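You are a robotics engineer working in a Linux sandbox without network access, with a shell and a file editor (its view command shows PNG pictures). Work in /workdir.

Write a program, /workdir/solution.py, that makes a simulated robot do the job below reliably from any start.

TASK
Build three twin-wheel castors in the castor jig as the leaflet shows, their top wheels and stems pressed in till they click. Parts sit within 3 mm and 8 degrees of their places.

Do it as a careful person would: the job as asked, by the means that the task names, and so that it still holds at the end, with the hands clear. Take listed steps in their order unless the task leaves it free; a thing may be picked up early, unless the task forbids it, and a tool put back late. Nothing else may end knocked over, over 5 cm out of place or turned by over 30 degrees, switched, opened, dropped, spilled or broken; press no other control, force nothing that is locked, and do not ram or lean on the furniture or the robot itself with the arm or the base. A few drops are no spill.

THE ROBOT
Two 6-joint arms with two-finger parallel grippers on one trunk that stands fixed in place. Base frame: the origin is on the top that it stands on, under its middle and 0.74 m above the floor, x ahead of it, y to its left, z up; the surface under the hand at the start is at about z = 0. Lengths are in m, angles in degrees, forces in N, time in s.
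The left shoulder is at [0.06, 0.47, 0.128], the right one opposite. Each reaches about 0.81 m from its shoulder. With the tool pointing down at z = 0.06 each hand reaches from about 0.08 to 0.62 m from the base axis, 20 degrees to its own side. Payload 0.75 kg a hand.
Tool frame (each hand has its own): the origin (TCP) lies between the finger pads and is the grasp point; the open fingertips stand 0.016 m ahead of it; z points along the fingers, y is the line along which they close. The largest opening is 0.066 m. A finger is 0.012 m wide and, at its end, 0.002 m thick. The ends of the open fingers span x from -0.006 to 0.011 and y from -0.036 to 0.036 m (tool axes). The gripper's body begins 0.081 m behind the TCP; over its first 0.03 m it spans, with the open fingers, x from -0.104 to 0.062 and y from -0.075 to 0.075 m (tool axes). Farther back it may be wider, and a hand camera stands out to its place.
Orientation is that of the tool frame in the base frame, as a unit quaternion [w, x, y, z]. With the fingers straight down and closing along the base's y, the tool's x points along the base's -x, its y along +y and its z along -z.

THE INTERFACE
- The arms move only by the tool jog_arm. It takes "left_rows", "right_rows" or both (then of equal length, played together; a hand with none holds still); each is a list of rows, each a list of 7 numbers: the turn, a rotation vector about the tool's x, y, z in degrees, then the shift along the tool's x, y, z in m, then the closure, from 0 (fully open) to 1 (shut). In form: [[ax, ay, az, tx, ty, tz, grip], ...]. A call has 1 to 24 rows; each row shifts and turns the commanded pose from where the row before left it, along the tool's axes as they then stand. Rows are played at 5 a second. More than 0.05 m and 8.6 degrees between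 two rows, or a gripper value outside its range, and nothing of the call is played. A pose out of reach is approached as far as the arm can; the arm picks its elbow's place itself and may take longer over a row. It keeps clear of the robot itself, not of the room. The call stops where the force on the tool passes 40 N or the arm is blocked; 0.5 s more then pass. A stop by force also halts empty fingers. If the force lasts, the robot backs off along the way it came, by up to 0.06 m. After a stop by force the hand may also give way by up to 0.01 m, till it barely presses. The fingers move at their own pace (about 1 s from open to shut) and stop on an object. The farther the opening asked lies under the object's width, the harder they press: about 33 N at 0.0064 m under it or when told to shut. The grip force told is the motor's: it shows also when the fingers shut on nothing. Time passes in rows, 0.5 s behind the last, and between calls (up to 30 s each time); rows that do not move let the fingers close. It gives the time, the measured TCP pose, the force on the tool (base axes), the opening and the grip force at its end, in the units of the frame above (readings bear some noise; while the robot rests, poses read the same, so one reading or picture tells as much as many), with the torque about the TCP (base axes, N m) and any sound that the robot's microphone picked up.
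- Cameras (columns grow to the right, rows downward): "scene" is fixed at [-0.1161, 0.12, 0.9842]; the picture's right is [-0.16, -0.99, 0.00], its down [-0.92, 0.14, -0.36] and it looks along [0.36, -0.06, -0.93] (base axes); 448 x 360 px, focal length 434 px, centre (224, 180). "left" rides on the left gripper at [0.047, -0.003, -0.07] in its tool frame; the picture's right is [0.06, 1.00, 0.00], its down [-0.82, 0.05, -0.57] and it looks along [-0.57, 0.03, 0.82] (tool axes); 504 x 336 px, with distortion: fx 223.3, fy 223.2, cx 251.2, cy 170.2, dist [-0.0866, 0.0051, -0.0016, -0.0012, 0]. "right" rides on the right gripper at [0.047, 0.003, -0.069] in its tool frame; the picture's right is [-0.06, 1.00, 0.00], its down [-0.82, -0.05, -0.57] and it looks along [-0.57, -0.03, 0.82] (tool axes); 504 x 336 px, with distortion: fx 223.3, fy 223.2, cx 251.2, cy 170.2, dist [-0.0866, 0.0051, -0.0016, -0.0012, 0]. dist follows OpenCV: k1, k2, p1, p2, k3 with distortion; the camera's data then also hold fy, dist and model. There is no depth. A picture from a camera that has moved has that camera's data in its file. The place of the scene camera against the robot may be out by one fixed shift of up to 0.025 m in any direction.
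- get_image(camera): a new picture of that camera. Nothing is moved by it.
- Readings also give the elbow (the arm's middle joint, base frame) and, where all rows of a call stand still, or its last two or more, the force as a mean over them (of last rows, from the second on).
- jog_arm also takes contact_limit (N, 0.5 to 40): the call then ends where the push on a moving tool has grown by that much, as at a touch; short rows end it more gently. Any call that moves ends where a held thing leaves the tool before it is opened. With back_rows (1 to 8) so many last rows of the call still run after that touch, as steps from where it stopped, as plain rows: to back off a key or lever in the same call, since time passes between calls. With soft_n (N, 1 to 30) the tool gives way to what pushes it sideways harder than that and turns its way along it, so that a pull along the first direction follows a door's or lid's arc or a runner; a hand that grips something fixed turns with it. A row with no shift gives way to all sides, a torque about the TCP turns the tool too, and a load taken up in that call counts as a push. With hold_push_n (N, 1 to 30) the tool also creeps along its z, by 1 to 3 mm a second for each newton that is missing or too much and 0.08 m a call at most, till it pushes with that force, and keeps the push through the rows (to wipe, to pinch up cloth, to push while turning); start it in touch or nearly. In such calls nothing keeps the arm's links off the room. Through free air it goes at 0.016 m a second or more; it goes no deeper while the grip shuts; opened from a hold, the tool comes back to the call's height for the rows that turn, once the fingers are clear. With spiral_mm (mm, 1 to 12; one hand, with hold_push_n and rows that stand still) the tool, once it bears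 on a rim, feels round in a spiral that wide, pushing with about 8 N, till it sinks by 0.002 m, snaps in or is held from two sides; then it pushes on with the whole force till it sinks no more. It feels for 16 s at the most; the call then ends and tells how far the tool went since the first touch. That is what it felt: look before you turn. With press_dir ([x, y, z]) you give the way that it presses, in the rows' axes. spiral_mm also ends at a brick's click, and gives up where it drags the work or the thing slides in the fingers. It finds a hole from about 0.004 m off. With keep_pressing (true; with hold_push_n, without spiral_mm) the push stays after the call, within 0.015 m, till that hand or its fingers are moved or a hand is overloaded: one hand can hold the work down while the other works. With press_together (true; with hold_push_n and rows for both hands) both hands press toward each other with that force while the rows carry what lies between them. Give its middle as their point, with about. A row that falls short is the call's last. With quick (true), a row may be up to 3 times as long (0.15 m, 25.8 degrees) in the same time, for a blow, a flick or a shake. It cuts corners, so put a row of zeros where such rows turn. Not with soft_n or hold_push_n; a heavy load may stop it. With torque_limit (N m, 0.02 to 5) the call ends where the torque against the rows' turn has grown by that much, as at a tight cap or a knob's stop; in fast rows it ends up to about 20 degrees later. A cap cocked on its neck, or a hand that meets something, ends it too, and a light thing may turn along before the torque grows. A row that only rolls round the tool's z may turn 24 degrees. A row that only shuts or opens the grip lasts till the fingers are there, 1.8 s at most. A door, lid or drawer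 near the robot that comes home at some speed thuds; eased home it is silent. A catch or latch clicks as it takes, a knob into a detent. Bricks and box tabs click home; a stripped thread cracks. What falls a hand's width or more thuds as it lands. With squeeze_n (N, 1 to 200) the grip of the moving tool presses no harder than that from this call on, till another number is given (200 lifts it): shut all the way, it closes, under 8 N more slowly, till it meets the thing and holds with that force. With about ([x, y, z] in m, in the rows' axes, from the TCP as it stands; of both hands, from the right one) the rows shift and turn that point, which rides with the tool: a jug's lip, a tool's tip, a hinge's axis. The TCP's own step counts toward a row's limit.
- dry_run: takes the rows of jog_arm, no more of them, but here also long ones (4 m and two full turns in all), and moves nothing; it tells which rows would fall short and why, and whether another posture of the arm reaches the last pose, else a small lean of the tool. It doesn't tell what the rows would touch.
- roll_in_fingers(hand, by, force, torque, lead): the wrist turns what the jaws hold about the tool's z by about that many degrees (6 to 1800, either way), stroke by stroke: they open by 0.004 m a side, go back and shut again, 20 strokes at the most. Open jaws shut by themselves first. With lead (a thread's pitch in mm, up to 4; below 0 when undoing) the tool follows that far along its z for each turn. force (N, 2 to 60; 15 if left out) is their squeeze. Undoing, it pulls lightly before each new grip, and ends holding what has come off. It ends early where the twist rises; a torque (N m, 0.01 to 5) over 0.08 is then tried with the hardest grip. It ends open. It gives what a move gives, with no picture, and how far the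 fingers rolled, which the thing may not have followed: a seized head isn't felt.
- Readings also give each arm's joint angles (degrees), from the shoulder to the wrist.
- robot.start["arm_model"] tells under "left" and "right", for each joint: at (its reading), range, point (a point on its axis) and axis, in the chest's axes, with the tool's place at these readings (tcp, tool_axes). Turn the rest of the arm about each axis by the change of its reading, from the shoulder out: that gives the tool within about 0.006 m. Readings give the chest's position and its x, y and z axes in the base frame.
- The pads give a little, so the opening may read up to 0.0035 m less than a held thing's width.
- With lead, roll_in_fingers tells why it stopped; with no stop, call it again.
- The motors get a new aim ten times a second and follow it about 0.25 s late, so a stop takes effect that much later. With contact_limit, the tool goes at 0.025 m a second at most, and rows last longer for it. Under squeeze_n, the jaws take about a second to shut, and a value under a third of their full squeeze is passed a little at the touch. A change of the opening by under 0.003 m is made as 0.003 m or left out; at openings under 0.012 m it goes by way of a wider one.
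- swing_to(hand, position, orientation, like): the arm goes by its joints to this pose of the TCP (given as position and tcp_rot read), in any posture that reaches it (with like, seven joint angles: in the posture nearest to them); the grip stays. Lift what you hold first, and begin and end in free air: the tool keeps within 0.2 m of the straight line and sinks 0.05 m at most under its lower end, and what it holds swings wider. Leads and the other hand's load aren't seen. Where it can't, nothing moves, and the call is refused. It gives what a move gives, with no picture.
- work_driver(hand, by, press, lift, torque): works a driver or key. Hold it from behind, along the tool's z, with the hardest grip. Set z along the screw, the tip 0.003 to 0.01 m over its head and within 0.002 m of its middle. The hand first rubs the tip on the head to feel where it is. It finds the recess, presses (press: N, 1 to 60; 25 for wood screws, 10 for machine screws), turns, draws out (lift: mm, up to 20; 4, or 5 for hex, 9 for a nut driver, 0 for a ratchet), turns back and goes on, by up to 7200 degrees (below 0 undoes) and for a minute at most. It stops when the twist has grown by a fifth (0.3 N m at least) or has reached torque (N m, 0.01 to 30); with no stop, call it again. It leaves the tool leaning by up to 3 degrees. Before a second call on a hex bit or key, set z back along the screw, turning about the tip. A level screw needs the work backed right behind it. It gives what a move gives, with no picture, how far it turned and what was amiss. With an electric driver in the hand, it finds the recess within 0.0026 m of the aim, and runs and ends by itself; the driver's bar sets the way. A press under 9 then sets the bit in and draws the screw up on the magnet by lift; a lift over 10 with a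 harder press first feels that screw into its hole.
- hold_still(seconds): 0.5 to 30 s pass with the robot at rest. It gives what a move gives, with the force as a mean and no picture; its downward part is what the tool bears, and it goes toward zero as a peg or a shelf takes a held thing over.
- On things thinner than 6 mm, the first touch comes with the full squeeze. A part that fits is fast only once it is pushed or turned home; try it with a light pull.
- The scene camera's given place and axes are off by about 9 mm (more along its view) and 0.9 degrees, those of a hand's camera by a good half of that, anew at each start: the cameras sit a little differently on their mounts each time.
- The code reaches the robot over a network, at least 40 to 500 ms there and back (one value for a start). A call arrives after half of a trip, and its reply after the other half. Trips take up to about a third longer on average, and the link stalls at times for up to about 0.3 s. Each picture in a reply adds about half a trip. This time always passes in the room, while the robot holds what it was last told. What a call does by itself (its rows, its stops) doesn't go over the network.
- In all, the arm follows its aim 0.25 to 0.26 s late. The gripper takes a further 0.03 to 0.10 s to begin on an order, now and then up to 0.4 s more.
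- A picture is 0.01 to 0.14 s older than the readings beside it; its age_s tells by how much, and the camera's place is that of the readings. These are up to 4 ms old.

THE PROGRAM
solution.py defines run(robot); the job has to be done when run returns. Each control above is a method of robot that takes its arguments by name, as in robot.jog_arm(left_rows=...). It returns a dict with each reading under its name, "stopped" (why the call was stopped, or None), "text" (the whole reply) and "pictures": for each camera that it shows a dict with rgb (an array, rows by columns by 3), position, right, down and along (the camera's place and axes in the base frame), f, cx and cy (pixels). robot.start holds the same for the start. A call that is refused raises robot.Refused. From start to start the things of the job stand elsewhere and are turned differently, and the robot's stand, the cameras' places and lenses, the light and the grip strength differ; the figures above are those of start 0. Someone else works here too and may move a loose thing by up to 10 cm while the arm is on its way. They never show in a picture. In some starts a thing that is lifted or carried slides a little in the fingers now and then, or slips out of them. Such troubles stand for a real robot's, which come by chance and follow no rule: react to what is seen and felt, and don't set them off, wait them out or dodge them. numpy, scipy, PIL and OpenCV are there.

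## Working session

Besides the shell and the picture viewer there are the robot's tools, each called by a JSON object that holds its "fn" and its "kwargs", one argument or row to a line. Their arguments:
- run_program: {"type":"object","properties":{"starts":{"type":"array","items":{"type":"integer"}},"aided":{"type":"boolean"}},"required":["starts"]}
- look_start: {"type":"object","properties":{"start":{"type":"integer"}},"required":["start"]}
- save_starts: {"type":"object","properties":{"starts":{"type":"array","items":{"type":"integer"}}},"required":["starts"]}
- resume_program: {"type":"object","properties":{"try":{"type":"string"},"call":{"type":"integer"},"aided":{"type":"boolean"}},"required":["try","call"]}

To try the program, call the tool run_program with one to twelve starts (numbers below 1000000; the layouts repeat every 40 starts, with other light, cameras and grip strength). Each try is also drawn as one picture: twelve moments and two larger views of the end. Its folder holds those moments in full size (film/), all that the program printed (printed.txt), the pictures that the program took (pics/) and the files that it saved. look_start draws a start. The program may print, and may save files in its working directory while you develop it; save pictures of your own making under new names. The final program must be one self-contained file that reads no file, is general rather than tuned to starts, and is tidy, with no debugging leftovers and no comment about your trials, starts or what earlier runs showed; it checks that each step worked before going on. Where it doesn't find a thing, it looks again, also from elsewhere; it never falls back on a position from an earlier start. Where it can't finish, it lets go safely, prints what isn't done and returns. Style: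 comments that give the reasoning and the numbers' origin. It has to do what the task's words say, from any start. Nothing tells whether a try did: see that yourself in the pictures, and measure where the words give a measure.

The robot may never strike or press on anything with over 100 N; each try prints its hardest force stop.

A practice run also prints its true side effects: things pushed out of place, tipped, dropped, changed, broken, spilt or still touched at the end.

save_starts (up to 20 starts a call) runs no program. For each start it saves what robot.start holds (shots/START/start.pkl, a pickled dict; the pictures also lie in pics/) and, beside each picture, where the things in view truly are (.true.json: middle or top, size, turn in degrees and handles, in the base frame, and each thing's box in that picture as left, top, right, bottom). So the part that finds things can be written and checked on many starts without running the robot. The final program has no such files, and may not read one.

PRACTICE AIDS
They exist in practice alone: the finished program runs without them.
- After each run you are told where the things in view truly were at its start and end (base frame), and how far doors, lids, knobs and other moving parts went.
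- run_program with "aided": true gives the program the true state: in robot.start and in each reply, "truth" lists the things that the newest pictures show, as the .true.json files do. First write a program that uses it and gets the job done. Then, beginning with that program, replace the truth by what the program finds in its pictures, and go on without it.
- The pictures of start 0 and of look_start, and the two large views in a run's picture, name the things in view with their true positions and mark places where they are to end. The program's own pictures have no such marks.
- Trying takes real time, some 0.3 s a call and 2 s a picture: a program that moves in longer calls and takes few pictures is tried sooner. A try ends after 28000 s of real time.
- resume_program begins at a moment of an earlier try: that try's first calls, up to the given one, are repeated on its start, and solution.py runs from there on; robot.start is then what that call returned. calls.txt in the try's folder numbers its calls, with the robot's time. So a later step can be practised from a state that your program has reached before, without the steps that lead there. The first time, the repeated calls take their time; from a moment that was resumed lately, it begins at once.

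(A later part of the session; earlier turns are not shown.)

```bash
cd /workdir && cat src/g_world.py src/h_arm.py
```

```text
# ---------------------------------------------------------------------------------------------
# What stands where
# ---------------------------------------------------------------------------------------------

CELL = 3 * MM
TABLE_GRID = np.stack(np.meshgrid(np.arange(-.15, .8, CELL), np.arange(-.75, .75, CELL), [5 * MM], indexing="ij"), -1)[:, :, 0]


class Thing:
    """`local` is its pose on its `carrier`: the table (None), an ArmModel or another Thing."""

    def __init__(self, kind, local):
        self.kind, self.local, self.carrier, self.grasp = kind, local, None, None
        self.evidence = 0  # that a wheel has a pin, or that a stem points the way it is taken to

    def pose(self):
        if self.carrier is None:
            return self.local.value
        return (self.carrier.pose() if isinstance(self.carrier, Thing) else self.carrier.tool()) @ self.local.value

    def middle(self):
        return apply(self.pose(), self.kind.middle)

    @property
    def unknowns(self):
        return [self.local] + (self.carrier.unknowns if self.carrier else [])

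    @property
    def loose(self):
        return self.carrier is None and bool(self.kind.rests)

    def slack(self):
        """How it may have moved unnoticed: between two flat fingers, on the table, or by its play in the jig."""
        if isinstance(self.carrier, ArmModel):  # it slides under its weight, and swings about the pads
            back = inverse(self.local.value)
            down, axis = back[:3, :3] @ (self.carrier.tool()[2, :3] * [1, 0, 1]), back[:3, 1]
            moves = np.array([np.r_[down, 0 * down] * 4 * MM, np.r_[np.cross(apply(back, PADS), axis), axis] * 3 * DEG])
            return moves.T @ moves + covariance_of(spread(.25, .5))
        return on_table(self.pose(), 3, 8) if self.loose else on_table(self.pose(), 1, 2)


def on_table(frame, shift_mm, turn_degrees):
    """The covariance of a pose that may only slide and turn on the table."""
    return covariance_of(spread([shift_mm, shift_mm, .15], [.15, .15, turn_degrees]), frame[:3, :3].T)


def best_match(paleness, pale_boxes, wood_boxes):
    """Where a pattern of pale and wooden boxes (x0, x1, y0, y1 in mm) fits the table's map best.

    The score is 2 for a perfect match and 0 on an even ground. Jig and leaflet face the robot, more or less.
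    """
    half = 80
    cells = np.stack(np.meshgrid(*[np.arange(-half, half + 1) * CELL / MM] * 2, [0], indexing="ij"), -1)[:, :, 0]
    matches = []
    for angle in np.arange(-30, 31, 3) * DEG:
        x, y, _ = np.moveaxis(cells @ turn(Z * angle), -1, 0)
        pattern = 0
        for sign, boxes in ((1, pale_boxes), (-1, wood_boxes)):
            for x0, x1, y0, y1 in boxes:
                inside = (x > x0) & (x < x1) & (y > y0) & (y < y1)
                pattern = pattern + sign * inside / inside.sum() / len(boxes)
        scores = cv2.filter2D(paleness, -1, np.float32(pattern), borderType=cv2.BORDER_CONSTANT)
        cell = np.unravel_index(scores.argmax(), scores.shape)
        matches.append((scores[cell], pose(TABLE_GRID[cell] * [1, 1, 0], turn(Z * angle))))
    return max(matches, key=lambda match: match[0])


class World:
    def __init__(self):
        self.belief = Filter()
        self.things = []
        self.jig = self.leaflet = None
        self.furniture = robot_furniture()
        self.lost_at = []  # where parts have gone missing
        self.paleness = np.zeros(TABLE_GRID.shape[:2], np.float32)  # 1 pale, -1 wood, 0 other or not seen yet

    def add(self, kind, frame, covariance):
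        self.things.append(Thing(kind, self.belief.add(frame, covariance)))
        return self.things[-1]

    def loose(self, kind):
        return [thing for thing in self.things if thing.kind is kind and thing.loose]

    def lose(self, thing):
        if thing in self.things:
            self.things.remove(thing)
            self.lost_at.append(thing.middle())

    def hand_to(self, thing, carrier, covariance):
        """From now on the thing rides with another carrier; the change may have moved it by `covariance`."""
        anchor = Thing(None, Unknown(pose(), []))
        anchor.carrier = carrier
        self.belief.redefine(thing.local, lambda: inverse(anchor.pose()) @ thing.pose(), thing.unknowns + anchor.unknowns)
        self.belief.loosen(thing.local, covariance)
        thing.carrier = carrier

    def square_in_fingers(self, thing, meant):
        """Shutting fingers bring a part to their middle and lay its sides flat on their own."""
        def offset():
            local = thing.local.value
            return pose(local[:3, 3] - meant[:3, 3], local[:3, :3] @ meant[:3, :3].T)

        self.belief.loosen(thing.local, covariance_of(spread([0, 2, 0], [3, 0, 3]), thing.local.value[:3, :3].T))
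        value, jacobian = self.belief.linearised(offset, [thing.local])
        information = np.diag(1 / spread([np.inf, .3, np.inf], [.7, np.inf, 1.5]) ** 2)
        self.belief.update(jacobian, information, information @ change_between(value, pose()))

    def seat(self, thing, carrier, local, covariance):
        self.belief.redefine(thing.local, lambda: local, [])
        self.belief.loosen(thing.local, covariance)
        thing.carrier = carrier


class Look:
    """One picture from a hand's camera, worked into the world. `measured` lists the things it has shown."""

    def __init__(self, world, arm, picture):
        self.world, self.belief, self.arm, self.view = world, world.belief, arm, View(picture)
        if arm.opening > FULL_OPENING - .3 * MM and arm.finger_looks < 4:
            self.measure_fingers()
        self.fingers = [(kind.shape, arm.finger(side)) for side, kind in FINGERS.items()]
        self.behind_fingers = np.any([self.view.silhouette(*finger, 2) for finger in self.fingers], axis=0)
        self.measured = []

    def take_in(self):
        for thing in list(self.world.things):
            if thing not in self.measured:
                self.follow(thing)
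        paleness = self.table_map(self.behind_fingers | self.view.silhouette(JIG.shape, self.placed(self.world.jig), 2))
        self.world.paleness = np.where(paleness != 0, paleness, self.world.paleness)
        if self.world.leaflet is None:
            self.find_leaflet()
        self.discover()

    def placed(self, thing):
        return inverse(self.arm.camera()) @ thing.pose()

    def blockers(self, kind, placed, itself=None):
        """The fingers, and the things that lie in about the same direction as one that stands at `placed`."""
        def cone(other_kind, other_placed):
            middle = apply(other_placed, other_kind.middle)
            ratio = other_kind.radius / np.linalg.norm(middle)
            return unit(middle), np.arcsin(ratio) if ratio < 1 else np.pi

        found, back, (axis, width) = list(self.fingers), inverse(self.arm.camera()), cone(kind, placed)
        for other in self.world.things:
            other_placed = back @ other.pose()
            other_axis, other_width = cone(other.kind, other_placed)
            if other is not itself and np.arccos(np.clip(axis @ other_axis, -1, 1)) < width + other_width + .05:
                found.append((other.kind.shape, other_placed))
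        return found

    def fit(self, thing, slack=0, start=None):
        guess, jacobian = self.belief.linearised(lambda: self.placed(thing), set(thing.unknowns + self.arm.unknowns))
        covariance = jacobian @ self.belief.covariance @ jacobian.T + slack
        doubtful = 13 * MM if thing.carrier and thing.kind is not STEM else -np.inf  # the upper rims lie just above this
        shape = thing.kind.when_held if thing.carrier else thing.kind.shape
        return Fit(self.view, shape, guess, covariance, self.blockers(thing.kind, guess, thing), start, doubtful), jacobian

    def accept(self, thing, fit, jacobian):
        trust = .02 if thing.kind is LEAFLET else 1  # its shape is only roughly known
        self.belief.update(jacobian, trust * fit.information, trust * fit.pull)
        self.measured.append(thing)
        if thing.loose and thing.kind.colour == BLUE:
            thing.evidence += self.pin_evidence(fit.placed)
            thing.kind = AXLE_WHEEL if thing.evidence > 0 else SNAP_WHEEL
        if thing.loose and thing.kind is STEM:
            self.check_direction(thing, fit)

    def check_direction(self, stem, fit):
        """A stem's outline is much the same either way round, but its collar is off the middle."""
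        about = pose(rotation=turn(X * np.pi))
        other = Fit(self.view, STEM.shape, fit.placed @ about, on_table(stem.pose(), 1, 2), fit.blockers)
        stem.evidence += (fit.detail - other.detail) / fit.placed[2, 3] ** 2
        if stem.evidence < 0:
            self.belief.redefine(stem.local, lambda: stem.local.value @ about, [stem.local])
            stem.evidence *= -1

    def follow(self, thing):
        """Measures a known thing. If it isn't quite where it was, it may have slid; if bare wood shows, it's gone."""
        if thing.kind.rests and not self.view.contains(self.view.pixels(apply(self.placed(thing), thing.kind.middle)), 0):
            return
        fit, jacobian = self.fit(thing)
        if fit.length < 15:
            return
        if thing.kind.rests and (fit.support < .8 or fit.surprise > 20):
            slack = thing.slack()
            second, _ = self.fit(thing, slack)
            if second.support > .7 and (second.support > fit.support + .1 or fit.surprise > 20):
                self.belief.loosen(thing.local, slack)
                fit = second
        if fit.support > .55 and fit.surprise < 40:
            self.accept(thing, fit, jacobian)
        elif thing.loose and self.share(WOOD, thing.kind, self.placed(thing)) > .75:
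            self.world.lose(thing)

    def share(self, material, kind, placed):
        """How much of a thing's silhouette shows a material."""
        covered = self.view.materials[self.view.silhouette(kind.shape, placed)]
        return (covered == material).sum() / (len(covered) + 5)

    def pin_evidence(self, placed):
        """Above zero where a steel pin's top shows over a wheel's middle, below where the background does."""
        spokes = Shape.spokes(12)
        pixels = self.view.pixels(apply(placed, np.stack([spokes * 1.7 * MM, spokes * 8 * MM]) + Z * (PIN_TOP - MM)))
        if not self.view.contains(pixels, 0).all():
            return 0
        columns, rows = np.rint(pixels).astype(int).transpose(2, 0, 1)
        top, around = np.isin(self.view.materials[rows, columns], (PALE, DARK)).mean(1)
        return (top - .3) / placed[2, 3] ** 2 if around < .5 and not self.behind_fingers[rows, columns].any() else 0

    def table_map(self, left_out):
        seen = apply(inverse(self.arm.camera()), TABLE_GRID)
        pixels = np.float32(self.view.pixels(seen))
        paleness = np.float32(self.view.materials == PALE) - (self.view.materials == WOOD)
        paleness = cv2.remap(paleness * ~left_out, pixels[..., 0], pixels[..., 1], cv2.INTER_NEAREST)
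        return paleness * ((seen[..., 2] > .02) & (np.linalg.norm(seen, axis=2) < 2.2 * self.arm.camera()[2, 3]))

    def measure_fingers(self):
        """The fingers' edges tell how the camera sits on its mount."""
        self.arm.finger_looks += 1
        for side, kind in FINGERS.items():
            guess, jacobian = self.belief.linearised(lambda: self.arm.finger(side), [self.arm.mount])
            fit = Fit(self.view, kind.shape, guess, jacobian @ self.belief.covariance @ jacobian.T, [])
            if fit.support > .6:
                self.belief.update(jacobian, fit.information, fit.pull)

    def find_jig(self):
        """Finds the plate without trusting the arm's readings, which may be off by several degrees."""
        score, frame = best_match(self.table_map(self.behind_fingers), [(-47, 37, -135, 135)],
                                  [(-75, -55, -140, 140), (45, 65, -140, 140), (-50, 40, -170, -148), (-50, 40, 148, 170)])
        if score < 1.1:
            return False
        jig = self.world.jig or Thing(JIG, self.belief.add(frame, covariance_of(spread([50, 50, 0], [0, 0, 10]))))
        fit, jacobian = self.fit(jig, start=inverse(self.arm.camera()) @ frame)
        if fit.support < .75:
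            return False
        if self.world.jig is None:
            self.world.jig = jig
            self.world.things.insert(0, jig)
        self.accept(jig, fit, jacobian)
        return True

    def find_leaflet(self):
        score, frame = best_match(self.world.paleness, [(5, 40, -200, 200)],
                                  [(-35, -8, -200, 200), (0, 30, -275, -230), (0, 30, 230, 275)])
        if score > 1.35:
            leaflet = Thing(LEAFLET, self.belief.add(frame, on_table(frame, 15, 4) + covariance_of(spread(1, [.2, 1, 0]))))
            fit, jacobian = self.fit(leaflet)
            if fit.support > .7 and fit.length > 80:
                self.world.leaflet = leaflet
                self.world.things.append(leaflet)
                self.accept(leaflet, fit, jacobian)

    def discover(self):
        """Tries the parts' shapes on each patch of colour that no known thing accounts for."""
        explained = self.behind_fingers.copy()
        for thing in self.world.things:
            if thing is not self.world.jig:
                explained |= self.view.silhouette(thing.kind.shape, self.placed(thing), 2)
        for kind in (SNAP_WHEEL, BUSH, YOKE, STEM):
            count, labels, stats, _ = cv2.connectedComponentsWithStats(np.uint8((self.view.materials == kind.colour) & ~explained))
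            for label in range(1, count):
                if stats[label, cv2.CC_STAT_AREA] > 25:
                    self.try_patch(kind, labels == label, explained)

    def try_patch(self, kind, patch, explained):
        if kind is not YOKE:
            patch = cv2.fillConvexPoly(np.uint8(patch), cv2.convexHull(cv2.findNonZero(np.uint8(patch))), 1) > 0
        border = widened(patch, 4) & ~widened(patch, 1)
        if (self.view.materials[border] == WOOD).mean() < .45:  # as with the pictures in the leaflet
            return
        camera = self.arm.camera()

        def under(mask, height):
            ray = camera[:3, :3] @ self.view.rays(centroid(mask))
            return camera[:3, 3] + ray * (height - camera[2, 3]) / min(ray[2], -.05)

        def outline(frame):
            return self.view.silhouette(kind.shape, inverse(camera) @ frame)

        def overlap(frame):
            shown = outline(frame)
            return (shown & patch).sum() / (shown | patch).sum()

        guesses = []
        for rest in kind.rests:
            height = apply(rest, kind.middle)[2]
            place = under(patch, height)
            if np.linalg.norm(place - camera[:3, 3]) > 1.9 * camera[2, 3] or self.world.furniture.distances(place[None]) < -3 * MM:
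                continue
            for angle in [0] if kind.symmetric and abs(rest[2, 2]) > .99 else np.arange(0, 360, 15) * DEG:
                frame = pose(rotation=turn(Z * angle)) @ rest
                frame = shifted(frame, place - apply(frame, kind.middle))
                shown = outline(frame)
                if not .3 < patch.sum() / (shown.sum() + 1) < 2:
                    break
                guesses.append(shifted(frame, place - under(shown, height)))
        trials = []
        for frame in sorted(guesses, key=overlap)[-3:]:
            guess = inverse(camera) @ frame
            fit = Fit(self.view, kind.shape, guess, on_table(frame, 3, 8) + covariance_of(spread(.5, .3)), self.blockers(kind, guess))
            found = camera @ fit.placed
            if fit.support > .7 and fit.length > 20 and overlap(found) > .45:
                trials.append((fit.support + overlap(found), frame, fit.placed))
        if trials:
            _, frame, placed = max(trials, key=lambda trial: trial[0])
            thing = self.world.add(kind, frame, on_table(frame, 6, 15))
            self.accept(thing, *self.fit(thing, start=placed))


# ---------------------------------------------------------------------------------------------
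# Moving an arm
# ---------------------------------------------------------------------------------------------

ROW_GRAIN = spread(.1, .01)                       # the robot rounds each row to this
STIFFNESS = np.array([80, 265, 220, 50, 55, 25])  # N m per radian, from the joints' lag under a known push
WAIST_TORQUE = 10                                 # N m; at a lag of over 8 degrees the robot calls the arm blocked


class Setback(Exception):
    """A step has not worked; it may be tried again."""


def hand_pose(tips, yaw=0, lean=0):
    """The tool's pose with its fingertips at a point, its camera looking along `yaw`, and leaning that way."""
    rotation = turn(Z * yaw) @ turn(-Y * lean) @ DOWN
    return pose(np.asarray(tips) - rotation @ TIPS, rotation)


class Arm(ArmModel):
    """Moves an arm whose joints hang behind their commands by their load and their friction."""

    def __init__(self, robot, side, world):
        super().__init__(side, world.belief)
        self.robot, self.world = robot, world
        self.read(robot.start)
        self.command, self.closure = self.reading, 0
        self.trim = np.zeros(6)  # what the joints need beyond their usual lead, in about this posture
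        self.held, self.heard = None, ""

    def look(self):
        look = Look(self.world, self, self.robot.get_image(camera=self.side)["pictures"][self.side])
        self.calibrated = self.calibrated or look.find_jig()
        if self.calibrated:
            look.take_in()
        return look

    def lead(self, joints, directions):
        """How far each command has to lie from where its joint is to stop; with no direction, to rest unstrained."""
        load = weight_levers(joints)[1]
        droop = np.array([0, .15 + .92 * load, .55, 0, 0, 0]) * DEG
        friction = np.array([.3, .22 + .44 * load, .48, .12, .15, .3]) * DEG
        return directions * friction - droop + self.trim

    def aim(self, joints, directions=np.zeros(6)):
        return shifted(chain(joints + self.lead(joints, directions))[2], self.shoulder)

    def play(self, commands, **options):
        """Sends commanded poses as rows."""
        rows = []
        for command in commands:
            step = change_between(self.command, command)
            count = int(max(np.linalg.norm(step[:3]) / .045, np.linalg.norm(step[3:]) / (8.4 * DEG))) + 1
            for left in range(count, 0, -1):
                step = np.round(change_between(self.command, command) / left / ROW_GRAIN) * ROW_GRAIN
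                rows.append([*map(float, step[3:] / DEG), *map(float, step[:3]), self.closure])
                self.command = changed(self.command, step)
        for first in range(0, len(rows), 24):
            self.reply = self.robot.jog_arm(**{self.side + "_rows": rows[first:first + 24]}, **options)
            self.read(self.reply)
            self.heard += str(self.reply.get("heard") or "")
            if self.reply["stopped"]:
                self.command = self.reading  # the robot does the same at a stop
                break
        if self.held and self.opening < self.held.grasp.width - 5 * MM:
            thing, self.held = self.held, None
            self.world.lose(thing)
            raise Setback(f"the {thing.kind.name} has slipped from the fingers")

    def swing(self, tool):
        """Goes by the joints, in free air. It also sets the commanded pose, which rows only change."""
        self.command = self.aim(self.joints_for(tool))
        *vector, w = Rotation.from_matrix(self.command[:3, :3]).as_quat().tolist()
        self.read(self.robot.swing_to(hand=self.side, position=self.command[:3, 3].tolist(), orientation=[w, *vector]))

    def line(self, start, end, step):
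        """Poses on a straight line. The hand turns the way that keeps the wrist's roll within its range."""
        def parts(tool):
            lean = turn_onto(-Z, tool[:3, 2])
            waist = heading(tool[:3, 3] - LINKS[2] * tool[:3, 2] - self.shoulder)
            return np.r_[tool[:3, 3], turn_vector(lean), waist + wrapped(heading(-lean.T @ tool[:3, 0]) - waist)]

        first, last = parts(start), parts(end)
        count = int(max(np.linalg.norm((last - first)[:3]) / step, np.linalg.norm((last - first)[3:]) / (7 * DEG))) + 1
        return [pose(between[:3], turn(between[3:6]) @ turn(Z * between[6]) @ DOWN)
                for between in np.linspace(first, last, count + 1)[1:]]

    def drive(self, path):
        """Leads each joint along a path by its friction, and then lets it rest, so that it doesn't creep on."""
        commands, directions, before = [], np.zeros(6), self.joints
        self.trim *= np.exp(-2 * np.linalg.norm(path[-1] - before))
        for joints in path:
            directions = np.clip(directions + (joints - before) / (.02 * DEG), -1, 1)
            commands.append(self.aim(joints, directions))
            before = joints
        self.play(commands + commands[-1:] * 2 + [self.aim(before)])
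        stopped = self.reply["stopped"]
        if stopped:
            self.play([self.aim(self.joints)] * 5)  # time for the fingers to shut, if they are empty
            raise Setback(f"the {self.side} arm was {stopped}")

    def move(self, *tools, step=.035):
        corners = [self.tool(), *tools]
        path = [self.joints_for(tool) for pair in zip(corners, corners[1:]) for tool in self.line(*pair, step)]
        self.drive([joints for joints in path if np.isfinite(joints).all()] or [self.joints])

    def set_opening(self, opening):
        self.closure = float(np.clip(1 - opening / FULL_OPENING, 0, 1))
        self.play([self.command] * 3)

    def relax(self):
        self.play([self.aim(self.joints)] * 2)

    def error(self, target, point, joints=None):
        tool = self.tool(joints)
        return np.r_[apply(target, point) - apply(tool, point), turn_vector(target[:3, :3] @ tool[:3, :3].T)]

    def steer(self, target, tolerance, point, push=np.zeros(3)):
        """One small move to a pose, judged at a point of the tool, there pushing with a force (N).

        Each start of a joint scatters by nearly a millimetre, so as few as possible are moved, and
        friction holds the others. Returns by how much each has fallen short.
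        """
        miss = self.error(target, point)
        jacobian = np.stack([(miss - self.error(target, point, self.joints + nudge)) / 1e-5 for nudge in np.eye(6) * 1e-5], 1)
        weights = np.repeat([3, 1], 3) / tolerance
        choices = [[3, 4, *more] for count in range(5) for more in itertools.combinations((1, 0, 5, 2), count)]
        for moving in choices[-1:] if push.any() else choices:
            step = np.zeros(6)
            step[moving] = np.linalg.lstsq(jacobian[:, moving] * weights[:, None], miss * weights, rcond=None)[0]
            if (abs(miss - jacobian @ step) < .7 * tolerance).all():
                break
        wanted, strain = self.joints + step, push @ jacobian[:3] / STIFFNESS
        directions = np.clip((step + strain) / (np.array([.05, .05, .1, .2, .3, .2]) * DEG), -1, 1)
        aims = solve_chain(shifted(self.command, -self.shoulder))
        aims[moving] = (wanted + strain + self.lead(wanted, directions))[moving]
        self.play([shifted(chain(aims)[2], self.shoulder)] * 2)
        return (wanted - self.joints) * (step != 0)

    def settle(self, target, tolerance, point=TIPS):
        """Steers in free air till the pose is met, and learns from what is missed each time."""
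        for _ in range(6):
            if (abs(self.error(target, point)) < tolerance).all():
                break
            self.trim += .3 * np.clip(self.steer(target, tolerance, point), -.5 * DEG, .5 * DEG)
```

```bash
cd /workdir && cat src/i_planner.py
```

```text
# ---------------------------------------------------------------------------------------------
# Choosing the hand, the grasp and the way
# ---------------------------------------------------------------------------------------------

CARRY_HEIGHT = .08  # of a part's foot or of empty fingertips; a finished castor stands 59 mm high
SURVEY_HEIGHT = .29  # above the leaflet's top edge
LEANS = np.array([0, 10, 18, 25, 32, -12, -22]) * DEG
ALL_ROUND = np.arange(0, 360, 15) * DEG
RELAY_COST, NO_WAY = 4, 1000


class Grasp:
    """The tool's pose in a part's frame. It holds as well after any of `spins` about the part's z."""

    def __init__(self, tool, width, spins, cost):
        self.tool, self.width, self.spins, self.cost = tool, width * MM, spins, cost
        self.opening = min(FULL_OPENING, self.width + 12 * MM)

    def on(self, part, spin):
        return part @ pose(rotation=turn(Z * spin)) @ self.tool


def upright_grasps(tips, width, yaws=(0,), spins=ALL_ROUND):
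    return [Grasp(hand_pose((tips + 5 * abs(lean) * Z) * MM, yaw * DEG, lean), width, spins, abs(lean) * 2 + 10 * lean ** 2)
            for yaw in yaws for lean in LEANS]


GRASPS = {
    AXLE_WHEEL: upright_grasps((0, 0, 20), 8),  # by the pin, so that the fingers stay clear of the nest's ring
    BUSH: upright_grasps((0, 0, 4), 14),
    # Between the round guard and one of the two flats that lie opposite it.
    YOKE: upright_grasps((-2, -.2, 3.5), 55, (0, 180), [0]) + upright_grasps((-7.5, -1.5, 3.5), 40.4, (-79, 101), [0]),
    SNAP_WHEEL: upright_grasps((0, 0, 3.5), 50),
    # By the collar, for the rack leaves no room behind it, and so far past the axis that it may slide a little.
    STEM: [Grasp(inverse(IN_RACK) @ hand_pose(np.array([-2.3, 0, 12.5]) * MM, yaw), 16, np.arange(-28, 29, 4) * DEG, cost)
           for yaw, cost in ((0, 0), (np.pi, 1))],
}
BY_SHANK = Grasp(inverse(IN_RACK) @ hand_pose(np.array([-10, 0, 17.4]) * MM), 10.5, [0], 0)


def grasp_of(held):
    """The grasp as it truly is."""
    return Grasp(inverse(held.local.value), held.grasp.width / MM, held.grasp.spins, 0)


def hand_points(opening):
    """Points on the hand's skin in the tool's axes, and the room (m) that each wants around it."""
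    half, points = opening / MM / 2, []
    for behind in (0, 4, 9, 15, 22, 30, 40, 52, 65):
        for x, y, side in itertools.product(np.linspace(-1.8 - .353 * behind, 8.2 + .21 * behind, 3 + behind // 15),
                                            (.1 * behind, 2.5 + .42 * behind), (-1, 1)):
            points.append((x, side * (half + y), 16 - behind))
    points += itertools.product((0, 22), (-half - 38, -half - 20, half + 20, half + 38), (-27, -50))  # the fingers' slides
    points += itertools.product((30, 47, 64), (-20, 0, 20), (-65,))                                   # the camera
    points += itertools.product(np.linspace(-104, 62, 8), np.linspace(-75, 75, 7), (-81, -125))       # the body
    points += [(*spoke[:2] * 55, z) for spoke in Shape.spokes(10) for z in (-160, -200, -240)]        # the wrist
    points = np.array(points) * MM
    return points, .06 * (TIPS[2] - points[:, 2])


class Planner:
    def __init__(self, world, arms):
        self.world, self.arms = world, arms

    def clearance(self, tools, opening, ignore=(), held=None):
        """The least room (m) that the hand and what it holds have in any of these poses."""
        points, wanted = hand_points(opening)
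        if held:
            load = apply(held.local.value, held.kind.corners)
            points, wanted = np.vstack([points, load]), np.r_[wanted, np.zeros(len(load))]
        points, wanted = np.vstack([apply(tool, points) for tool in tools]), np.tile(wanted, len(tools))
        room = [(points[:, 2] - wanted).min() * 4, (self.world.furniture.distances(points) - wanted).min()]
        for thing in self.world.things:
            near = np.linalg.norm(points - thing.middle(), axis=1) < thing.kind.radius + .04
            if thing is not held and thing not in ignore and near.any():
                distances = thing.kind.shape.distances(apply(inverse(thing.pose()), points[near]))
                room.append((distances - wanted[near]).min() - (8 * MM if thing.kind is LEAFLET else 0))
        return min(room)

    def best_spin(self, arm, grasp, part, ignore=()):
        """The cost and the spin of the best way to have a grasp on a part at this pose, coming from above."""
        options = []
        for spin in grasp.spins:
            tool = grasp.on(part, spin)
            raised = shifted(tool, Z * max(.02, CARRY_HEIGHT - part[2, 3]))
            if arm.reaches(raised) and arm.reaches(tool):
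                joints = arm.joints_for(tool)
                stretch = max(0, 55 * DEG - joints[2])  # a stretched arm has the most friction
                options.append((6 * stretch ** 2 + .25 * joints[5] ** 2 + 3 * (1 + tool[2, 2]), spin, tool, raised))
        best = np.inf, None
        for cost, spin, tool, raised in sorted(options, key=lambda option: option[0]):
            if cost > best[0]:
                break
            room = self.clearance([tool, shifted(tool, Z * .015), raised], grasp.opening, ignore)
            cost += 4 * max(0, 1 - room / (9 * MM)) ** 2
            if room > MM and cost < best[0]:
                best = cost, spin
        return best

    def route(self, arm, target):
        """The corners of the lowest way to a pose, up, across and down, that has room and is within reach."""
        start, routes = arm.tool(), []
        hub = np.array([.2, .2 * arm.sign, 0])  # between the leaflet, the mast and the arm's own foot
        for height, by_hub in itertools.product((0, .1, .125, .17, .24, .33), (False, True)):
            corners = [shifted(tool, Z * max(0, height - tool[2, 3])) for tool in (start, target)]
            if by_hub:
                corners.insert(1, pose(hub + Z * corners[0][2, 3], turn(-Z * arm.sign) @ DOWN))
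            across = [tool for pair in zip(corners, corners[1:]) for tool in arm.line(*pair, .015)]
            if all(np.isfinite(arm.joints_for(tool)).all() for tool in corners + across):
                opening = max(arm.opening, FULL_OPENING * (1 - arm.closure))
                routes.append((self.clearance(across, opening, held=arm.held), corners + [target]))
                if routes[-1][0] > 12 * MM:
                    break
        return max(routes, key=lambda route: route[0])[1] if routes else [target]

    def ways(self, kind, frame, ignore):
        """The cost of each hand and grasp for a part at a pose."""
        return {(arm, grasp): grasp.cost / 2 + self.best_spin(arm, grasp, frame, ignore)[0]
                for arm in self.arms for grasp in GRASPS[kind]}

    def choose(self, kind, castors):
        """The part to fetch next, its castor, the hand and the grasp.

        The parts are shared out among the castors so that as few as possible need setting down on the way.
        """
        things = self.world.loose(kind)
        placing = {castor: self.ways(kind, castor.goal(kind), castor.nearby(kind)) for castor in castors}
        plans = {}
        for thing in things:
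            taking = self.ways(kind, thing.pose(), [thing])
            for castor, costs in placing.items():
                relay = RELAY_COST + min(costs.values())
                way = min(taking, key=lambda way: taking[way] + min(costs[way], relay))
                plans[thing, castor] = min(taking[way] + min(costs[way], relay), NO_WAY), thing, castor, *way
        count = min(len(things), len(castors))
        shares = [[plans[pair] for pair in zip(some_things, some_castors)] for some_things in itertools.permutations(things, count)
                  for some_castors in itertools.combinations(castors, count)]
        cost, *plan = min(min(shares, key=lambda share: sum(plan[0] for plan in share)), key=lambda plan: plan[0])
        if cost >= NO_WAY:
            raise Setback(f"no {kind.name} can be taken where it lies")
        return plan

    def spin_to_fit(self, arm, castor):
        """How a hand is to turn what it holds for a castor; None if it had better set it down to be taken anew."""
        kind, ignore = arm.held.kind, castor.nearby(arm.held.kind) + [arm.held]
        cost, spin = self.best_spin(arm, grasp_of(arm.held), castor.goal(kind), ignore)
        return spin if cost < RELAY_COST or cost < RELAY_COST + 1 + min(self.ways(kind, castor.goal(kind), ignore).values()) else None

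    def views_round(self, place):
        """Hands and views, as in the survey, that show a place and all within 0.1 m of it."""
        views = []
        for arm, yaw, lean in itertools.product(self.arms, range(-180, 180, 45), (0, 18)):
            tool = hand_pose(Z * SURVEY_HEIGHT, yaw * arm.sign * DEG, lean * DEG)
            camera = tool @ arm.mount.value
            ray = camera[:3, :3] @ [0, -.53, 1]  # the middle of what the fingers leave in view
            tool = shifted(tool, (place - camera[:3, 3] + ray * camera[2, 3] / ray[2]) * [1, 1, 0])
            if arm.reaches(tool) and self.clearance([tool], FULL_OPENING) > .01:
                x, y, _ = apply(tool, TIPS)
                views.append((np.linalg.norm(arm.joints_for(tool) - arm.joints), yaw * arm.sign % 180, arm, (x, y * arm.sign, yaw, lean)))
        by_strip = {}
        for _, strip, arm, view in sorted(views, key=lambda view: view[0]):
            by_strip.setdefault(strip, (arm, view))
        return list(by_strip.values())

    def free_spots(self, kind):
        """Places on the table with room for a part and for the fingers around it."""
        spots = TABLE_GRID[::5, ::5][widened(self.world.paleness < 0, -3)[::5, ::5]]
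        shapes = [(thing.kind.shape, thing.pose()) for thing in self.world.things if not isinstance(thing.carrier, Arm)]
        for shape, frame in shapes + [(self.world.furniture, pose())]:
            spots = spots[shape.distances(apply(inverse(frame), spots)) > kind.radius + 10 * MM]
        return spots * [1, 1, 0]

    def resting_place(self, arm, castor):
        """Where a hand is to set its part down so that it can then be taken to its castor."""
        kind, grasp = arm.held.kind, grasp_of(arm.held)
        onward = self.ways(kind, castor.goal(kind), castor.nearby(kind))
        taker = min(onward, key=onward.get)[0]
        spots = self.free_spots(kind)
        reach = np.max([abs(np.linalg.norm((spots - hand.shoulder)[:, :2], axis=1) - .35) for hand in (arm, taker)], axis=0)
        best = np.inf, None, None
        for spot in spots[np.argsort(reach + .3 * np.linalg.norm(spots - [.25, 0, 0], axis=1))][:150]:
            for yaw in [0] if kind.symmetric else np.array([0, 35, -35]) * DEG:
                frame = pose(rotation=turn(Z * yaw))
                frame = shifted(frame, spot - apply(frame, kind.middle) * [1, 1, 0])
                cost, spin = self.best_spin(arm, grasp, frame, [arm.held])
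                if cost < best[0]:
                    cost += min(way[1].cost / 2 + onward[way] + self.best_spin(*way, frame, [arm.held])[0]
                                for way in sorted(onward, key=onward.get)[:3]) - min(onward.values())
                    best = min(best, (cost, frame, spin), key=lambda option: option[0])
            if best[0] < 1.2:
                break
        if best[1] is None:
            raise Setback(f"there is no room to set the {kind.name} down")
        return best[1:]
```

```bash
cd /workdir && cat src/j_job.py; cat f1.py mk.sh rs.sh sm.sh devtail.py
```

```text
# ---------------------------------------------------------------------------------------------
# The job
# ---------------------------------------------------------------------------------------------

# Fingertip x and y, and the camera's yaw and lean, for the left hand; the right one mirrors them. The fingers
# leave a strip of 0.18 m in view, and these strips cover what the arms reach. The yaws tell the wrist's errors.
SURVEY = [(.21, .10, 0, 0), (.25, .12, -90, 0), (.30, .15, -180, 0), (.25, .40, 0, 0), (.36, .28, 0, 0),
          (.13, .22, -180, 10), (.38, .03, 0, 5), (.42, .33, 0, 18)]
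HOVER_HEIGHT = .055  # above any loose part


class Seat:
    """A part's place on the part that carries it, the way it comes from, how far out (mm) it first
    meets that part, and how far out it needs pressing."""

    def __init__(self, carrier, place, way, entry, free_till=0, patience=3):
        self.carrier, self.place, self.way, self.patience = carrier, place, way, patience
        self.entry, self.free_till = entry * MM, free_till * MM


SEATS = {  # in the leaflet's order
    AXLE_WHEEL: Seat(JIG, pose(Z * PLATE_TOP), Z, 6.5),
    BUSH: Seat(AXLE_WHEEL, pose(Z * 14.8 * MM), Z, 27),
    YOKE: Seat(AXLE_WHEEL, pose(Z * 14.8 * MM), Z, 16.5),
    SNAP_WHEEL: Seat(AXLE_WHEEL, pose(Z * 31.6 * MM), Z, 10.5, 1.2),
    STEM: Seat(YOKE, pose(np.array([-40.5, 18, 8]) * MM, IN_RACK[:3, :3]), -X, 18, 5.5, patience=1),
}
MOST_SETBACKS = 8  # in a row, with no part fitted in between


class Castor:
    """A nest and what has been built in it. `parts` also has a stem that lies in its socket unpressed."""

    def __init__(self, name, jig, offset):
        self.name, self.offset, self.parts, self.done = name, offset, {JIG: jig}, set()

    def local(self, kind):
        return shifted(SEATS[kind].place, Y * self.offset * (kind is AXLE_WHEEL))

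    def goal(self, kind):
        return self.parts[SEATS[kind].carrier].pose() @ self.local(kind)

    def ideal(self, kind):
        """The part's pose if all that carries it stood in the middle of its play."""
        return self.parts[JIG].pose() if kind is JIG else self.ideal(SEATS[kind].carrier) @ self.local(kind)

    def way(self, kind):
        return self.parts[SEATS[kind].carrier].pose()[:3, :3] @ SEATS[kind].way

    def nearby(self, kind):
        """What the fingers have to come close to in fitting a part."""
        return [thing for thing in self.parts.values() if thing.kind is not JIG or kind is STEM]


def sagging_stem(gap):
    """How an unpressed stem lies on its yoke: tail down, as far as the socket's 1.5 mm of play lets it."""
    inside = SEATS[STEM].entry - gap
    pivot = pose(Z * (STEM.height - inside / 2))
    return shifted(SEATS[STEM].place, -X * gap) @ pivot @ pose(rotation=turn(-Y * 1.5 * MM / inside)) @ inverse(pivot)


def tolerance(kind, aside, along, way=Z):
    """How closely a hand is steered (mm). The turn of a round part about its axis hardly matters."""
    way = abs(way).round()
    return spread(aside + (along - aside) * way, 1 + 3 * way * (kind.symmetric and (kind is not STEM or way[0] != 0)))


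class Insertion:
    """The last stretch of a held part's way. `goal` gives the part's pose at its end as it is now believed to be."""

    def __init__(self, arm, goal, way, spin):
        self.arm, self.thing, self.goal, self.way, self.spin = arm, arm.held, goal, way, spin
        self.aside = np.zeros(3)

    def tool(self, gap):
        return shifted(grasp_of(self.thing).on(self.goal(), self.spin), self.way * gap + self.aside)

    def nose(self):
        """The point of the part that enters first, in the tool's axes."""
        return apply(self.thing.local.value, Z * self.thing.kind.height * (self.thing.kind is STEM))

    def offset(self):
        return -self.arm.error(self.tool(0), self.nose())[:3]

    def gap(self):
        return self.offset() @ self.way

    def line_up(self, gap):
        self.arm.settle(self.tool(gap), tolerance(self.thing.kind, .8, 1.5, self.way), self.nose())

    def step_to(self, gap, push):
        self.arm.steer(self.tool(gap), tolerance(self.thing.kind, .5, 1, self.way), self.nose(), push)

    def slide(self, end, patience=3):
        """Moves the part in by steps till its gap is `end` or it sticks under a light push."""
        stalls = 0
        for _ in range(16):
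            before = self.gap()
            self.step_to(before - np.clip(before - end + 1.5 * MM, 2 * MM, 5.5 * MM), -self.way * 1.5 * stalls)
            stalls = stalls + 1 if before - self.gap() < MM else 0
            if self.gap() < end + (1.8 if stalls else .5) * MM or stalls > patience:
                break

    def enter(self, seat):
        """A part that bears on a rim doesn't slide sideways in so soft an arm. So it is drawn back for each
        new aim: twice straight at the place, then all round it."""
        across = unit(np.cross(self.way, Y))
        for spoke in [0 * X] * 2 + list(Shape.spokes(5)):
            self.aside = 1.3 * MM * (spoke[0] * across + spoke[1] * Y)
            self.line_up(seat.entry + 3 * MM)
            self.slide(seat.free_till, seat.patience)
            if self.gap() < .4 * seat.entry:
                self.aside = np.zeros(3)
                return True
            self.arm.relax()
            self.arm.move(self.tool(seat.entry + 4 * MM), step=5 * MM)
            self.arm.look()
        return False

    def press(self, pushes):
        """Pushes harder by steps till the click is heard."""
        self.arm.heard = ""
        for push in pushes:
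            self.step_to(self.gap() - MM, push)
            if "snap" in self.arm.heard or "click" in self.arm.heard:
                return True
            if self.arm.reply["stopped"]:
                break
        return False


class Job:
    def __init__(self, robot):
        self.world = World()
        self.arms = [Arm(robot, side, self.world) for side in ("left", "right")]
        self.planner = Planner(self.world, self.arms)
        self.castors = []

    def begin(self):
        for arm in self.arms:
            arm.swing(pose([*(.75 * arm.reading[:2, 3] + .25 * arm.shoulder[:2]), SURVEY_HEIGHT + .02], DOWN))
            arm.move(self.parking(arm))
        for arm in self.arms:
            for view in SURVEY[:3]:
                self.survey(arm, view)
        for arm in self.arms[::-1]:
            for view in SURVEY[3:]:
                if any(len(self.world.loose(kind)) < 3 for kind in GRASPS):
                    self.survey(arm, view)
        if not all(arm.calibrated for arm in self.arms):
            raise Setback("the jig is not to be seen")
        self.castors = [Castor(name, self.world.jig, offset) for name, offset in zip(("left", "middle", "right"), NESTS)]

    def build(self):
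        setbacks = 0
        while self.missing():
            kind = self.missing()[0][0]
            try:
                setbacks *= not self.add_part(kind, [castor for other, castor in self.missing() if other is kind])
            except Setback as setback:
                print(f"Setback: {setback}.")
                setbacks += 1
                if setbacks > MOST_SETBACKS:
                    raise

    def missing(self):
        return [(kind, castor) for kind in SEATS for castor in self.castors if kind not in castor.done]

    def finish(self):
        for arm in self.arms:
            self.park(arm)
        for kind, castor in self.missing():
            print(f"Not done: the {kind.name} of the {castor.name} castor.")

    # -- getting about and looking

    @staticmethod
    def parking(arm):
        return hand_pose([.26, .5 * arm.sign, SURVEY_HEIGHT])

    def park(self, arm):
        if np.linalg.norm((arm.tool() - self.parking(arm))[:3, 3]) > .05:
            arm.move(*self.planner.route(arm, self.parking(arm)))

    def travel(self, arm, target):
        self.park(self.arms[arm is self.arms[0]])
        arm.move(*self.planner.route(arm, target))

    def survey(self, arm, view):
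        x, y, yaw, lean = view
        arm.closure = 0
        self.travel(arm, hand_pose([x, y * arm.sign, SURVEY_HEIGHT], yaw * arm.sign * DEG, lean * DEG))
        arm.look()

    def search(self, kind, count):
        """Looks till so many loose parts are known: where parts have gone missing, then all over the table."""
        views = [view for place in self.world.lost_at[::-1] for view in self.planner.views_round(place)]
        self.world.lost_at = []
        for arm, view in views + list(itertools.product(self.arms, SURVEY)):
            if len(self.world.loose(kind)) < count:
                self.survey(arm, view)
        if not self.world.loose(kind):
            raise Setback(f"no {kind.name} is to be found")

    # -- handling parts

    def add_part(self, kind, castors):
        """The next step towards a part of this kind in one of these castors. True if one is now fitted."""
        holder = next((arm for arm in self.arms if arm.held), None)
        unpressed = [castor for castor in castors if kind in castor.parts]
        if unpressed:
            self.press_stem(unpressed[0])
            return True
        if holder is None:
            self.search(kind, len(castors))
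            thing, self.bound_for, arm, grasp = self.planner.choose(kind, castors)
            self.pick(arm, thing, grasp)
            return False
        castor = self.bound_for
        spin = self.planner.spin_to_fit(holder, castor)
        if spin is None:
            self.set_down(holder, castor)
            return False
        self.fit(holder, castor, spin)
        return kind in castor.done

    def pick(self, arm, thing, grasp):
        kind = thing.kind
        chosen = self.planner.best_spin(arm, grasp, thing.pose(), [thing])[1]

        def tool(raised=0):
            return shifted(grasp.on(thing.pose(), chosen), Z * raised)

        def look():
            if thing not in arm.look().measured:
                self.world.lose(thing)
            if thing not in self.world.loose(kind):
                raise Setback(f"the {kind.name} is not where it was")

        hover = HOVER_HEIGHT - apply(tool(), TIPS)[2]
        arm.closure = 1 - grasp.opening / FULL_OPENING
        self.travel(arm, tool(hover))
        look()
        if (self.planner.clearance([tool(), tool(.015)], grasp.opening, [thing]) < 0 or not arm.reaches(tool())
                or (abs(arm.error(tool(hover), TIPS)) > spread(20, 20)).any()):
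            raise Setback(f"the {kind.name} has to be taken another way")
        over = apply(thing.pose(), kind.corners)[:, 2].max() + 3 * MM - apply(tool(), TIPS)[2]
        arm.move(tool(over), step=.01)
        arm.settle(tool(over), tolerance(kind, 1.5, 4))
        if over > .017:
            arm.move(tool(4 * MM), step=6 * MM)
        arm.settle(tool(), tolerance(kind, 2, 3))
        look()
        arm.settle(tool(), tolerance(kind, .6 if kind is STEM else 1, 1))
        self.shut_on(arm, thing, grasp, chosen)
        arm.move(shifted(arm.tool(), Z * .025), step=8 * MM)
        arm.look()

    def shut_on(self, arm, thing, grasp, spin):
        arm.set_opening(0)
        if not -4.5 * MM < arm.opening - grasp.width < 1.5 * MM:  # the pads give by up to 3.5 mm
            arm.set_opening(grasp.opening)
            raise Setback(f"the fingers have not closed well on the {thing.kind.name}")
        self.world.hand_to(thing, arm, covariance_of(spread(.7, 1.5)))
        self.world.square_in_fingers(thing, inverse(grasp.on(pose(), spin)))
        arm.held, thing.grasp = thing, grasp

    def fit(self, arm, castor, spin):
        kind, seat = arm.held.kind, SEATS[arm.held.kind]
        insertion = Insertion(arm, lambda: castor.goal(kind), castor.way(kind), spin)
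        clear = SEATS[BUSH if kind is YOKE else kind].entry + 10 * MM
        self.travel(arm, insertion.tool(clear))
        arm.look()
        if kind is YOKE:  # it passes the pin with 3 mm to spare before it meets the bush
            arm.settle(insertion.tool(clear - 8 * MM), tolerance(kind, 1.5, 3), insertion.nose())
        # Push fits take 24 N at the most.
        if not insertion.enter(seat) or kind is SNAP_WHEEL and not insertion.press(np.outer(range(4, 33, 4), -Z)):
            arm.relax()
            arm.move(insertion.tool(clear), step=5 * MM)
            raise Setback(f"the {kind.name} has not gone in")
        if kind is STEM:
            self.leave(arm, castor, sagging_stem(insertion.gap()))
        else:
            castor.done.add(kind)
            self.leave(arm, castor, castor.local(kind))

    def press_stem(self, castor):
        """Fingers on the collar meet the yoke before the stem is home, so it is pressed by its shank.

        The nearer arm does it: the other's waist would give way farther than the robot allows.
        """
        stem = castor.parts[STEM]
        arm = min(self.arms, key=lambda arm: abs(stem.middle() - arm.shoulder)[1] + .1 * abs(stem.middle() - arm.tool()[:3, 3])[1])

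        def tool(raised=0):
            return shifted(BY_SHANK.on(stem.pose(), 0), Z * raised)

        arm.closure = 1 - BY_SHANK.opening / FULL_OPENING
        self.travel(arm, tool(.025))
        arm.look()
        arm.settle(tool(.013), tolerance(STEM, 1.5, 3))
        arm.settle(tool(), tolerance(STEM, .8, 1.2, X))
        arm.look()
        self.shut_on(arm, stem, BY_SHANK, 0)
        # It is steered by the jig, not by the yoke, since its collar has to pass between the jig's posts.
        insertion = Insertion(arm, lambda: castor.ideal(STEM), -self.world.jig.pose()[:3, 0], 0)
        insertion.line_up(max(insertion.gap(), 3 * MM))
        # First straight, till the nose bears. A harder push would tip the castor over the nest's ring,
        # which lies 17 mm lower and 65 mm ahead, unless it aims at that ring.
        hardest = min(28, WAIST_TORQUE / abs(stem.middle() - arm.shoulder)[1])
        if not insertion.press([*np.outer((1, 2, 4), X - .3 * Y), *np.outer(np.linspace(7, hardest, 11), X - .3 * Y - .27 * Z)]):
            self.leave(arm, castor, sagging_stem(2 * MM))
            raise Setback("the stem has not clicked")
        castor.done.add(STEM)
        gap = insertion.gap()
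        insertion.step_to(gap, -3 * Z)
        insertion.line_up(gap + 2.5 * MM)  # back to the middle of the castor's play
        self.leave(arm, castor, castor.local(STEM))

    def leave(self, arm, castor, local):
        thing = castor.parts[arm.held.kind] = arm.held
        self.world.seat(thing, castor.parts[SEATS[thing.kind].carrier], local, on_table(local, .4, 1.5 * (thing.kind is YOKE)))
        self.world.belief.loosen(castor.parts[AXLE_WHEEL].local, on_table(pose(), .4, 0))
        self.let_go(arm)

    def set_down(self, arm, castor):
        frame, spin = self.planner.resting_place(arm, castor)
        insertion = Insertion(arm, lambda: frame, Z, spin)
        self.travel(arm, insertion.tool(HOVER_HEIGHT))
        arm.look()
        arm.move(insertion.tool(6 * MM), step=.01)
        insertion.slide(0)
        self.world.seat(arm.held, None, frame, on_table(frame, 2, 3))
        self.let_go(arm)

    def let_go(self, arm):
        thing, arm.held = arm.held, None
        arm.relax()
        arm.set_opening(min(FULL_OPENING, arm.opening + 13 * MM))
        arm.move(shifted(arm.tool(), Z * .04), step=.01)
        return thing in arm.look().measured


def run(robot):
    job = Job(robot)
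    try:
        job.begin()
        job.build()
    except (Setback, robot.Refused) as trouble:
        print(f"Giving up: {trouble}.")
    job.finish()
def main(robot):
    t0=time.time()
    job=Job(robot);job.begin()
    go(job,t0)
def go(job,t0):
    _a=Job.add_part
    def add(self,kind,castors):
        n=len(self.arms[0].robot.log)-1+getattr(self,'base',0)
        checkpoint(self,str(n));r=_a(self,kind,castors)
        if r: print('DONE',kind.name,'real %.0f cpu %.0f sim %.0f'%(time.time()-t0,time.process_time(),max(a.reply['time_s'] for a in self.arms)))
        return r
    Job.add_part=add
    try: job.build()
    except Setback as s: print('GIVING UP',s)
    checkpoint(job,'end');job.finish()
    print('\n'*3000)
#!/bin/bash
cat src/*.py devtail.py $1 > solution.py; python -m py_compile solution.py
#!/bin/bash
# rs.sh RUNDIR CALL [extra.py]: build a solution that resumes from a checkpoint
(sed -n '/^def go/,$p' f1.py; sed "s/RUN/$1/; s/CALL/$2/g" ${3:-r1.py}) > _r.py; ./mk.sh _r.py
#!/bin/bash
# short summary: plans are folded into one line
for r in "$@"; do for d in runs/$r*; do echo "## $d"; grep -v '^$' $d/printed.txt | grep -v '^    \|^  look\|^CHECK' | sed -E 's/^== plan (...)[a-z ]*\[.*\] (.)[a-z]* (.)[a-z]* ([0-9?]+) .*call ([0-9]+)/\1:\3\4>\2@\5/; s/^DONE.*sim ([0-9]+)/✓/; s/Setback: the //' | grep -v "^/nix\|File \"/nix\|scipy" | cut -c1-120 | tr '\n' ' '; echo; done; done


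import pickle,time,copy
np.set_printoptions(precision=2,suppress=True,linewidth=170)
class Rec:
    def __init__(s,robot): s.r=robot;s.start=robot.start;s.Refused=robot.Refused;s.log=[('start',{},{k:v for k,v in robot.start.items() if k!='pictures'})]
    def __getattr__(s,name):
        if name.startswith('__'): raise AttributeError(name)
        def f(**k):
            r=getattr(s.r,name)(**k);q=dict(r)
            if q.get('pictures'): q['pictures']={c:{**p,'rgb':cv2.imencode('.png',p['rgb'])[1]} for c,p in q['pictures'].items()}
            s.log.append((name,k,q));return r
        return f
    def __getstate__(s): return {}
    def __setstate__(s,d): pass
def run(robot):
    rec=Rec(robot)
    try: main(rec)
    except Exception:
        import traceback;print(traceback.format_exc(),'\n'*3000)
    finally: pickle.dump(rec.log,open('log.pkl','wb'))
import io,zlib
def _glob(): 
    g={k:v for k,v in globals().items() if isinstance(v,Kind) or (isinstance(v,type) and v.__module__==Kind.__module__)}
    for k,v in list(g.items()):
        if isinstance(v,Kind): g[k+'.shape']=v.shape
    return g
def dumps(o):
    ids={id(v):k for k,v in _glob().items()};f=io.BytesIO()
    class P(pickle.Pickler):
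        def persistent_id(s,x): return ids.get(id(x))
    P(f).dump(o);return zlib.compress(f.getvalue(),1)
def loads(b):
    g=_glob()
    class U(pickle.Unpickler):
        def persistent_load(s,k): return g[k]
    return U(io.BytesIO(zlib.decompress(b))).load()
def checkpoint(job,name):
    n=len(job.arms[0].robot.log)-1;open('ck_%s.bin'%name,'wb').write(dumps(job));print('CHECKPOINT',name,'call',n+getattr(job,'base',0))
def restore(robot,path,call=0):
    job=loads(open(path,'rb').read());job.base=call
    for a in job.arms: a.robot=robot
    return job
_look=Arm.look
def look(self,*a,**k):
    n=len(self.robot.log);open('look_%04d.bin'%n,'wb').write(dumps(self));lk=_look(self,*a,**k);lk.n=n;return lk
Arm.look=look
def mm(T1,T2): return change_between(T1,T2)/spread(1,1)

_st=Arm.steer
def steer(self,target,tol,point,push=np.zeros(3)):
    r=_st(self,target,tol,point,push)
    if VERBOSE: print('    steer',len(self.robot.log)-1,(-self.error(target,point)/spread(1,1)).round(1),''.join(str(i) for i in range(6) if r[i]!=0),'push',round(np.linalg.norm(push)),self.reply[self.side+'_wrist_force'],'z %.1f x %.1f'%(apply(self.tool(),point)[2]/MM,apply(self.tool(),point)[0]/MM),self.reply.get('heard',''))
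    return r
Arm.steer=steer;VERBOSE=True
_look2=Arm.look
def look2(self,*a,**k):
    L=self.held.local.value.copy() if self.held else None
    lk=_look2(self,*a,**k)
    print('  look',lk.n,self.side,' '.join(t.kind.name[:2]+('*' if t.carrier else '') for t in lk.measured),('held %s %.1f'%((np.r_[(self.held.local.value-L)[:3,3],turn_vector(self.held.local.value[:3,:3]@L[:3,:3].T)]/spread(1,1)).round(1),self.opening/MM)) if self.held else '')
    return lk
Arm.look=look2
_ch=Planner.choose
def choose(self,kind,castors):
    t0=time.process_time();p=_ch(self,kind,castors);print('== plan',kind.name,p[0].pose()[:2,3]/MM,p[1].name,p[2].side,GRASPS[kind].index(p[3]) if p[3] in GRASPS[kind] else '?','%.1fs'%(time.process_time()-t0),'call',len(p[2].robot.log));return p
Planner.choose=choose

_sl=Insertion.slide
def slide(self,*a):
    _sl(self,*a)
    if self.gap()>.4*SEATS[self.thing.kind].entry: print('miss%.0f'%(self.gap()/MM))
Insertion.slide=slide
```

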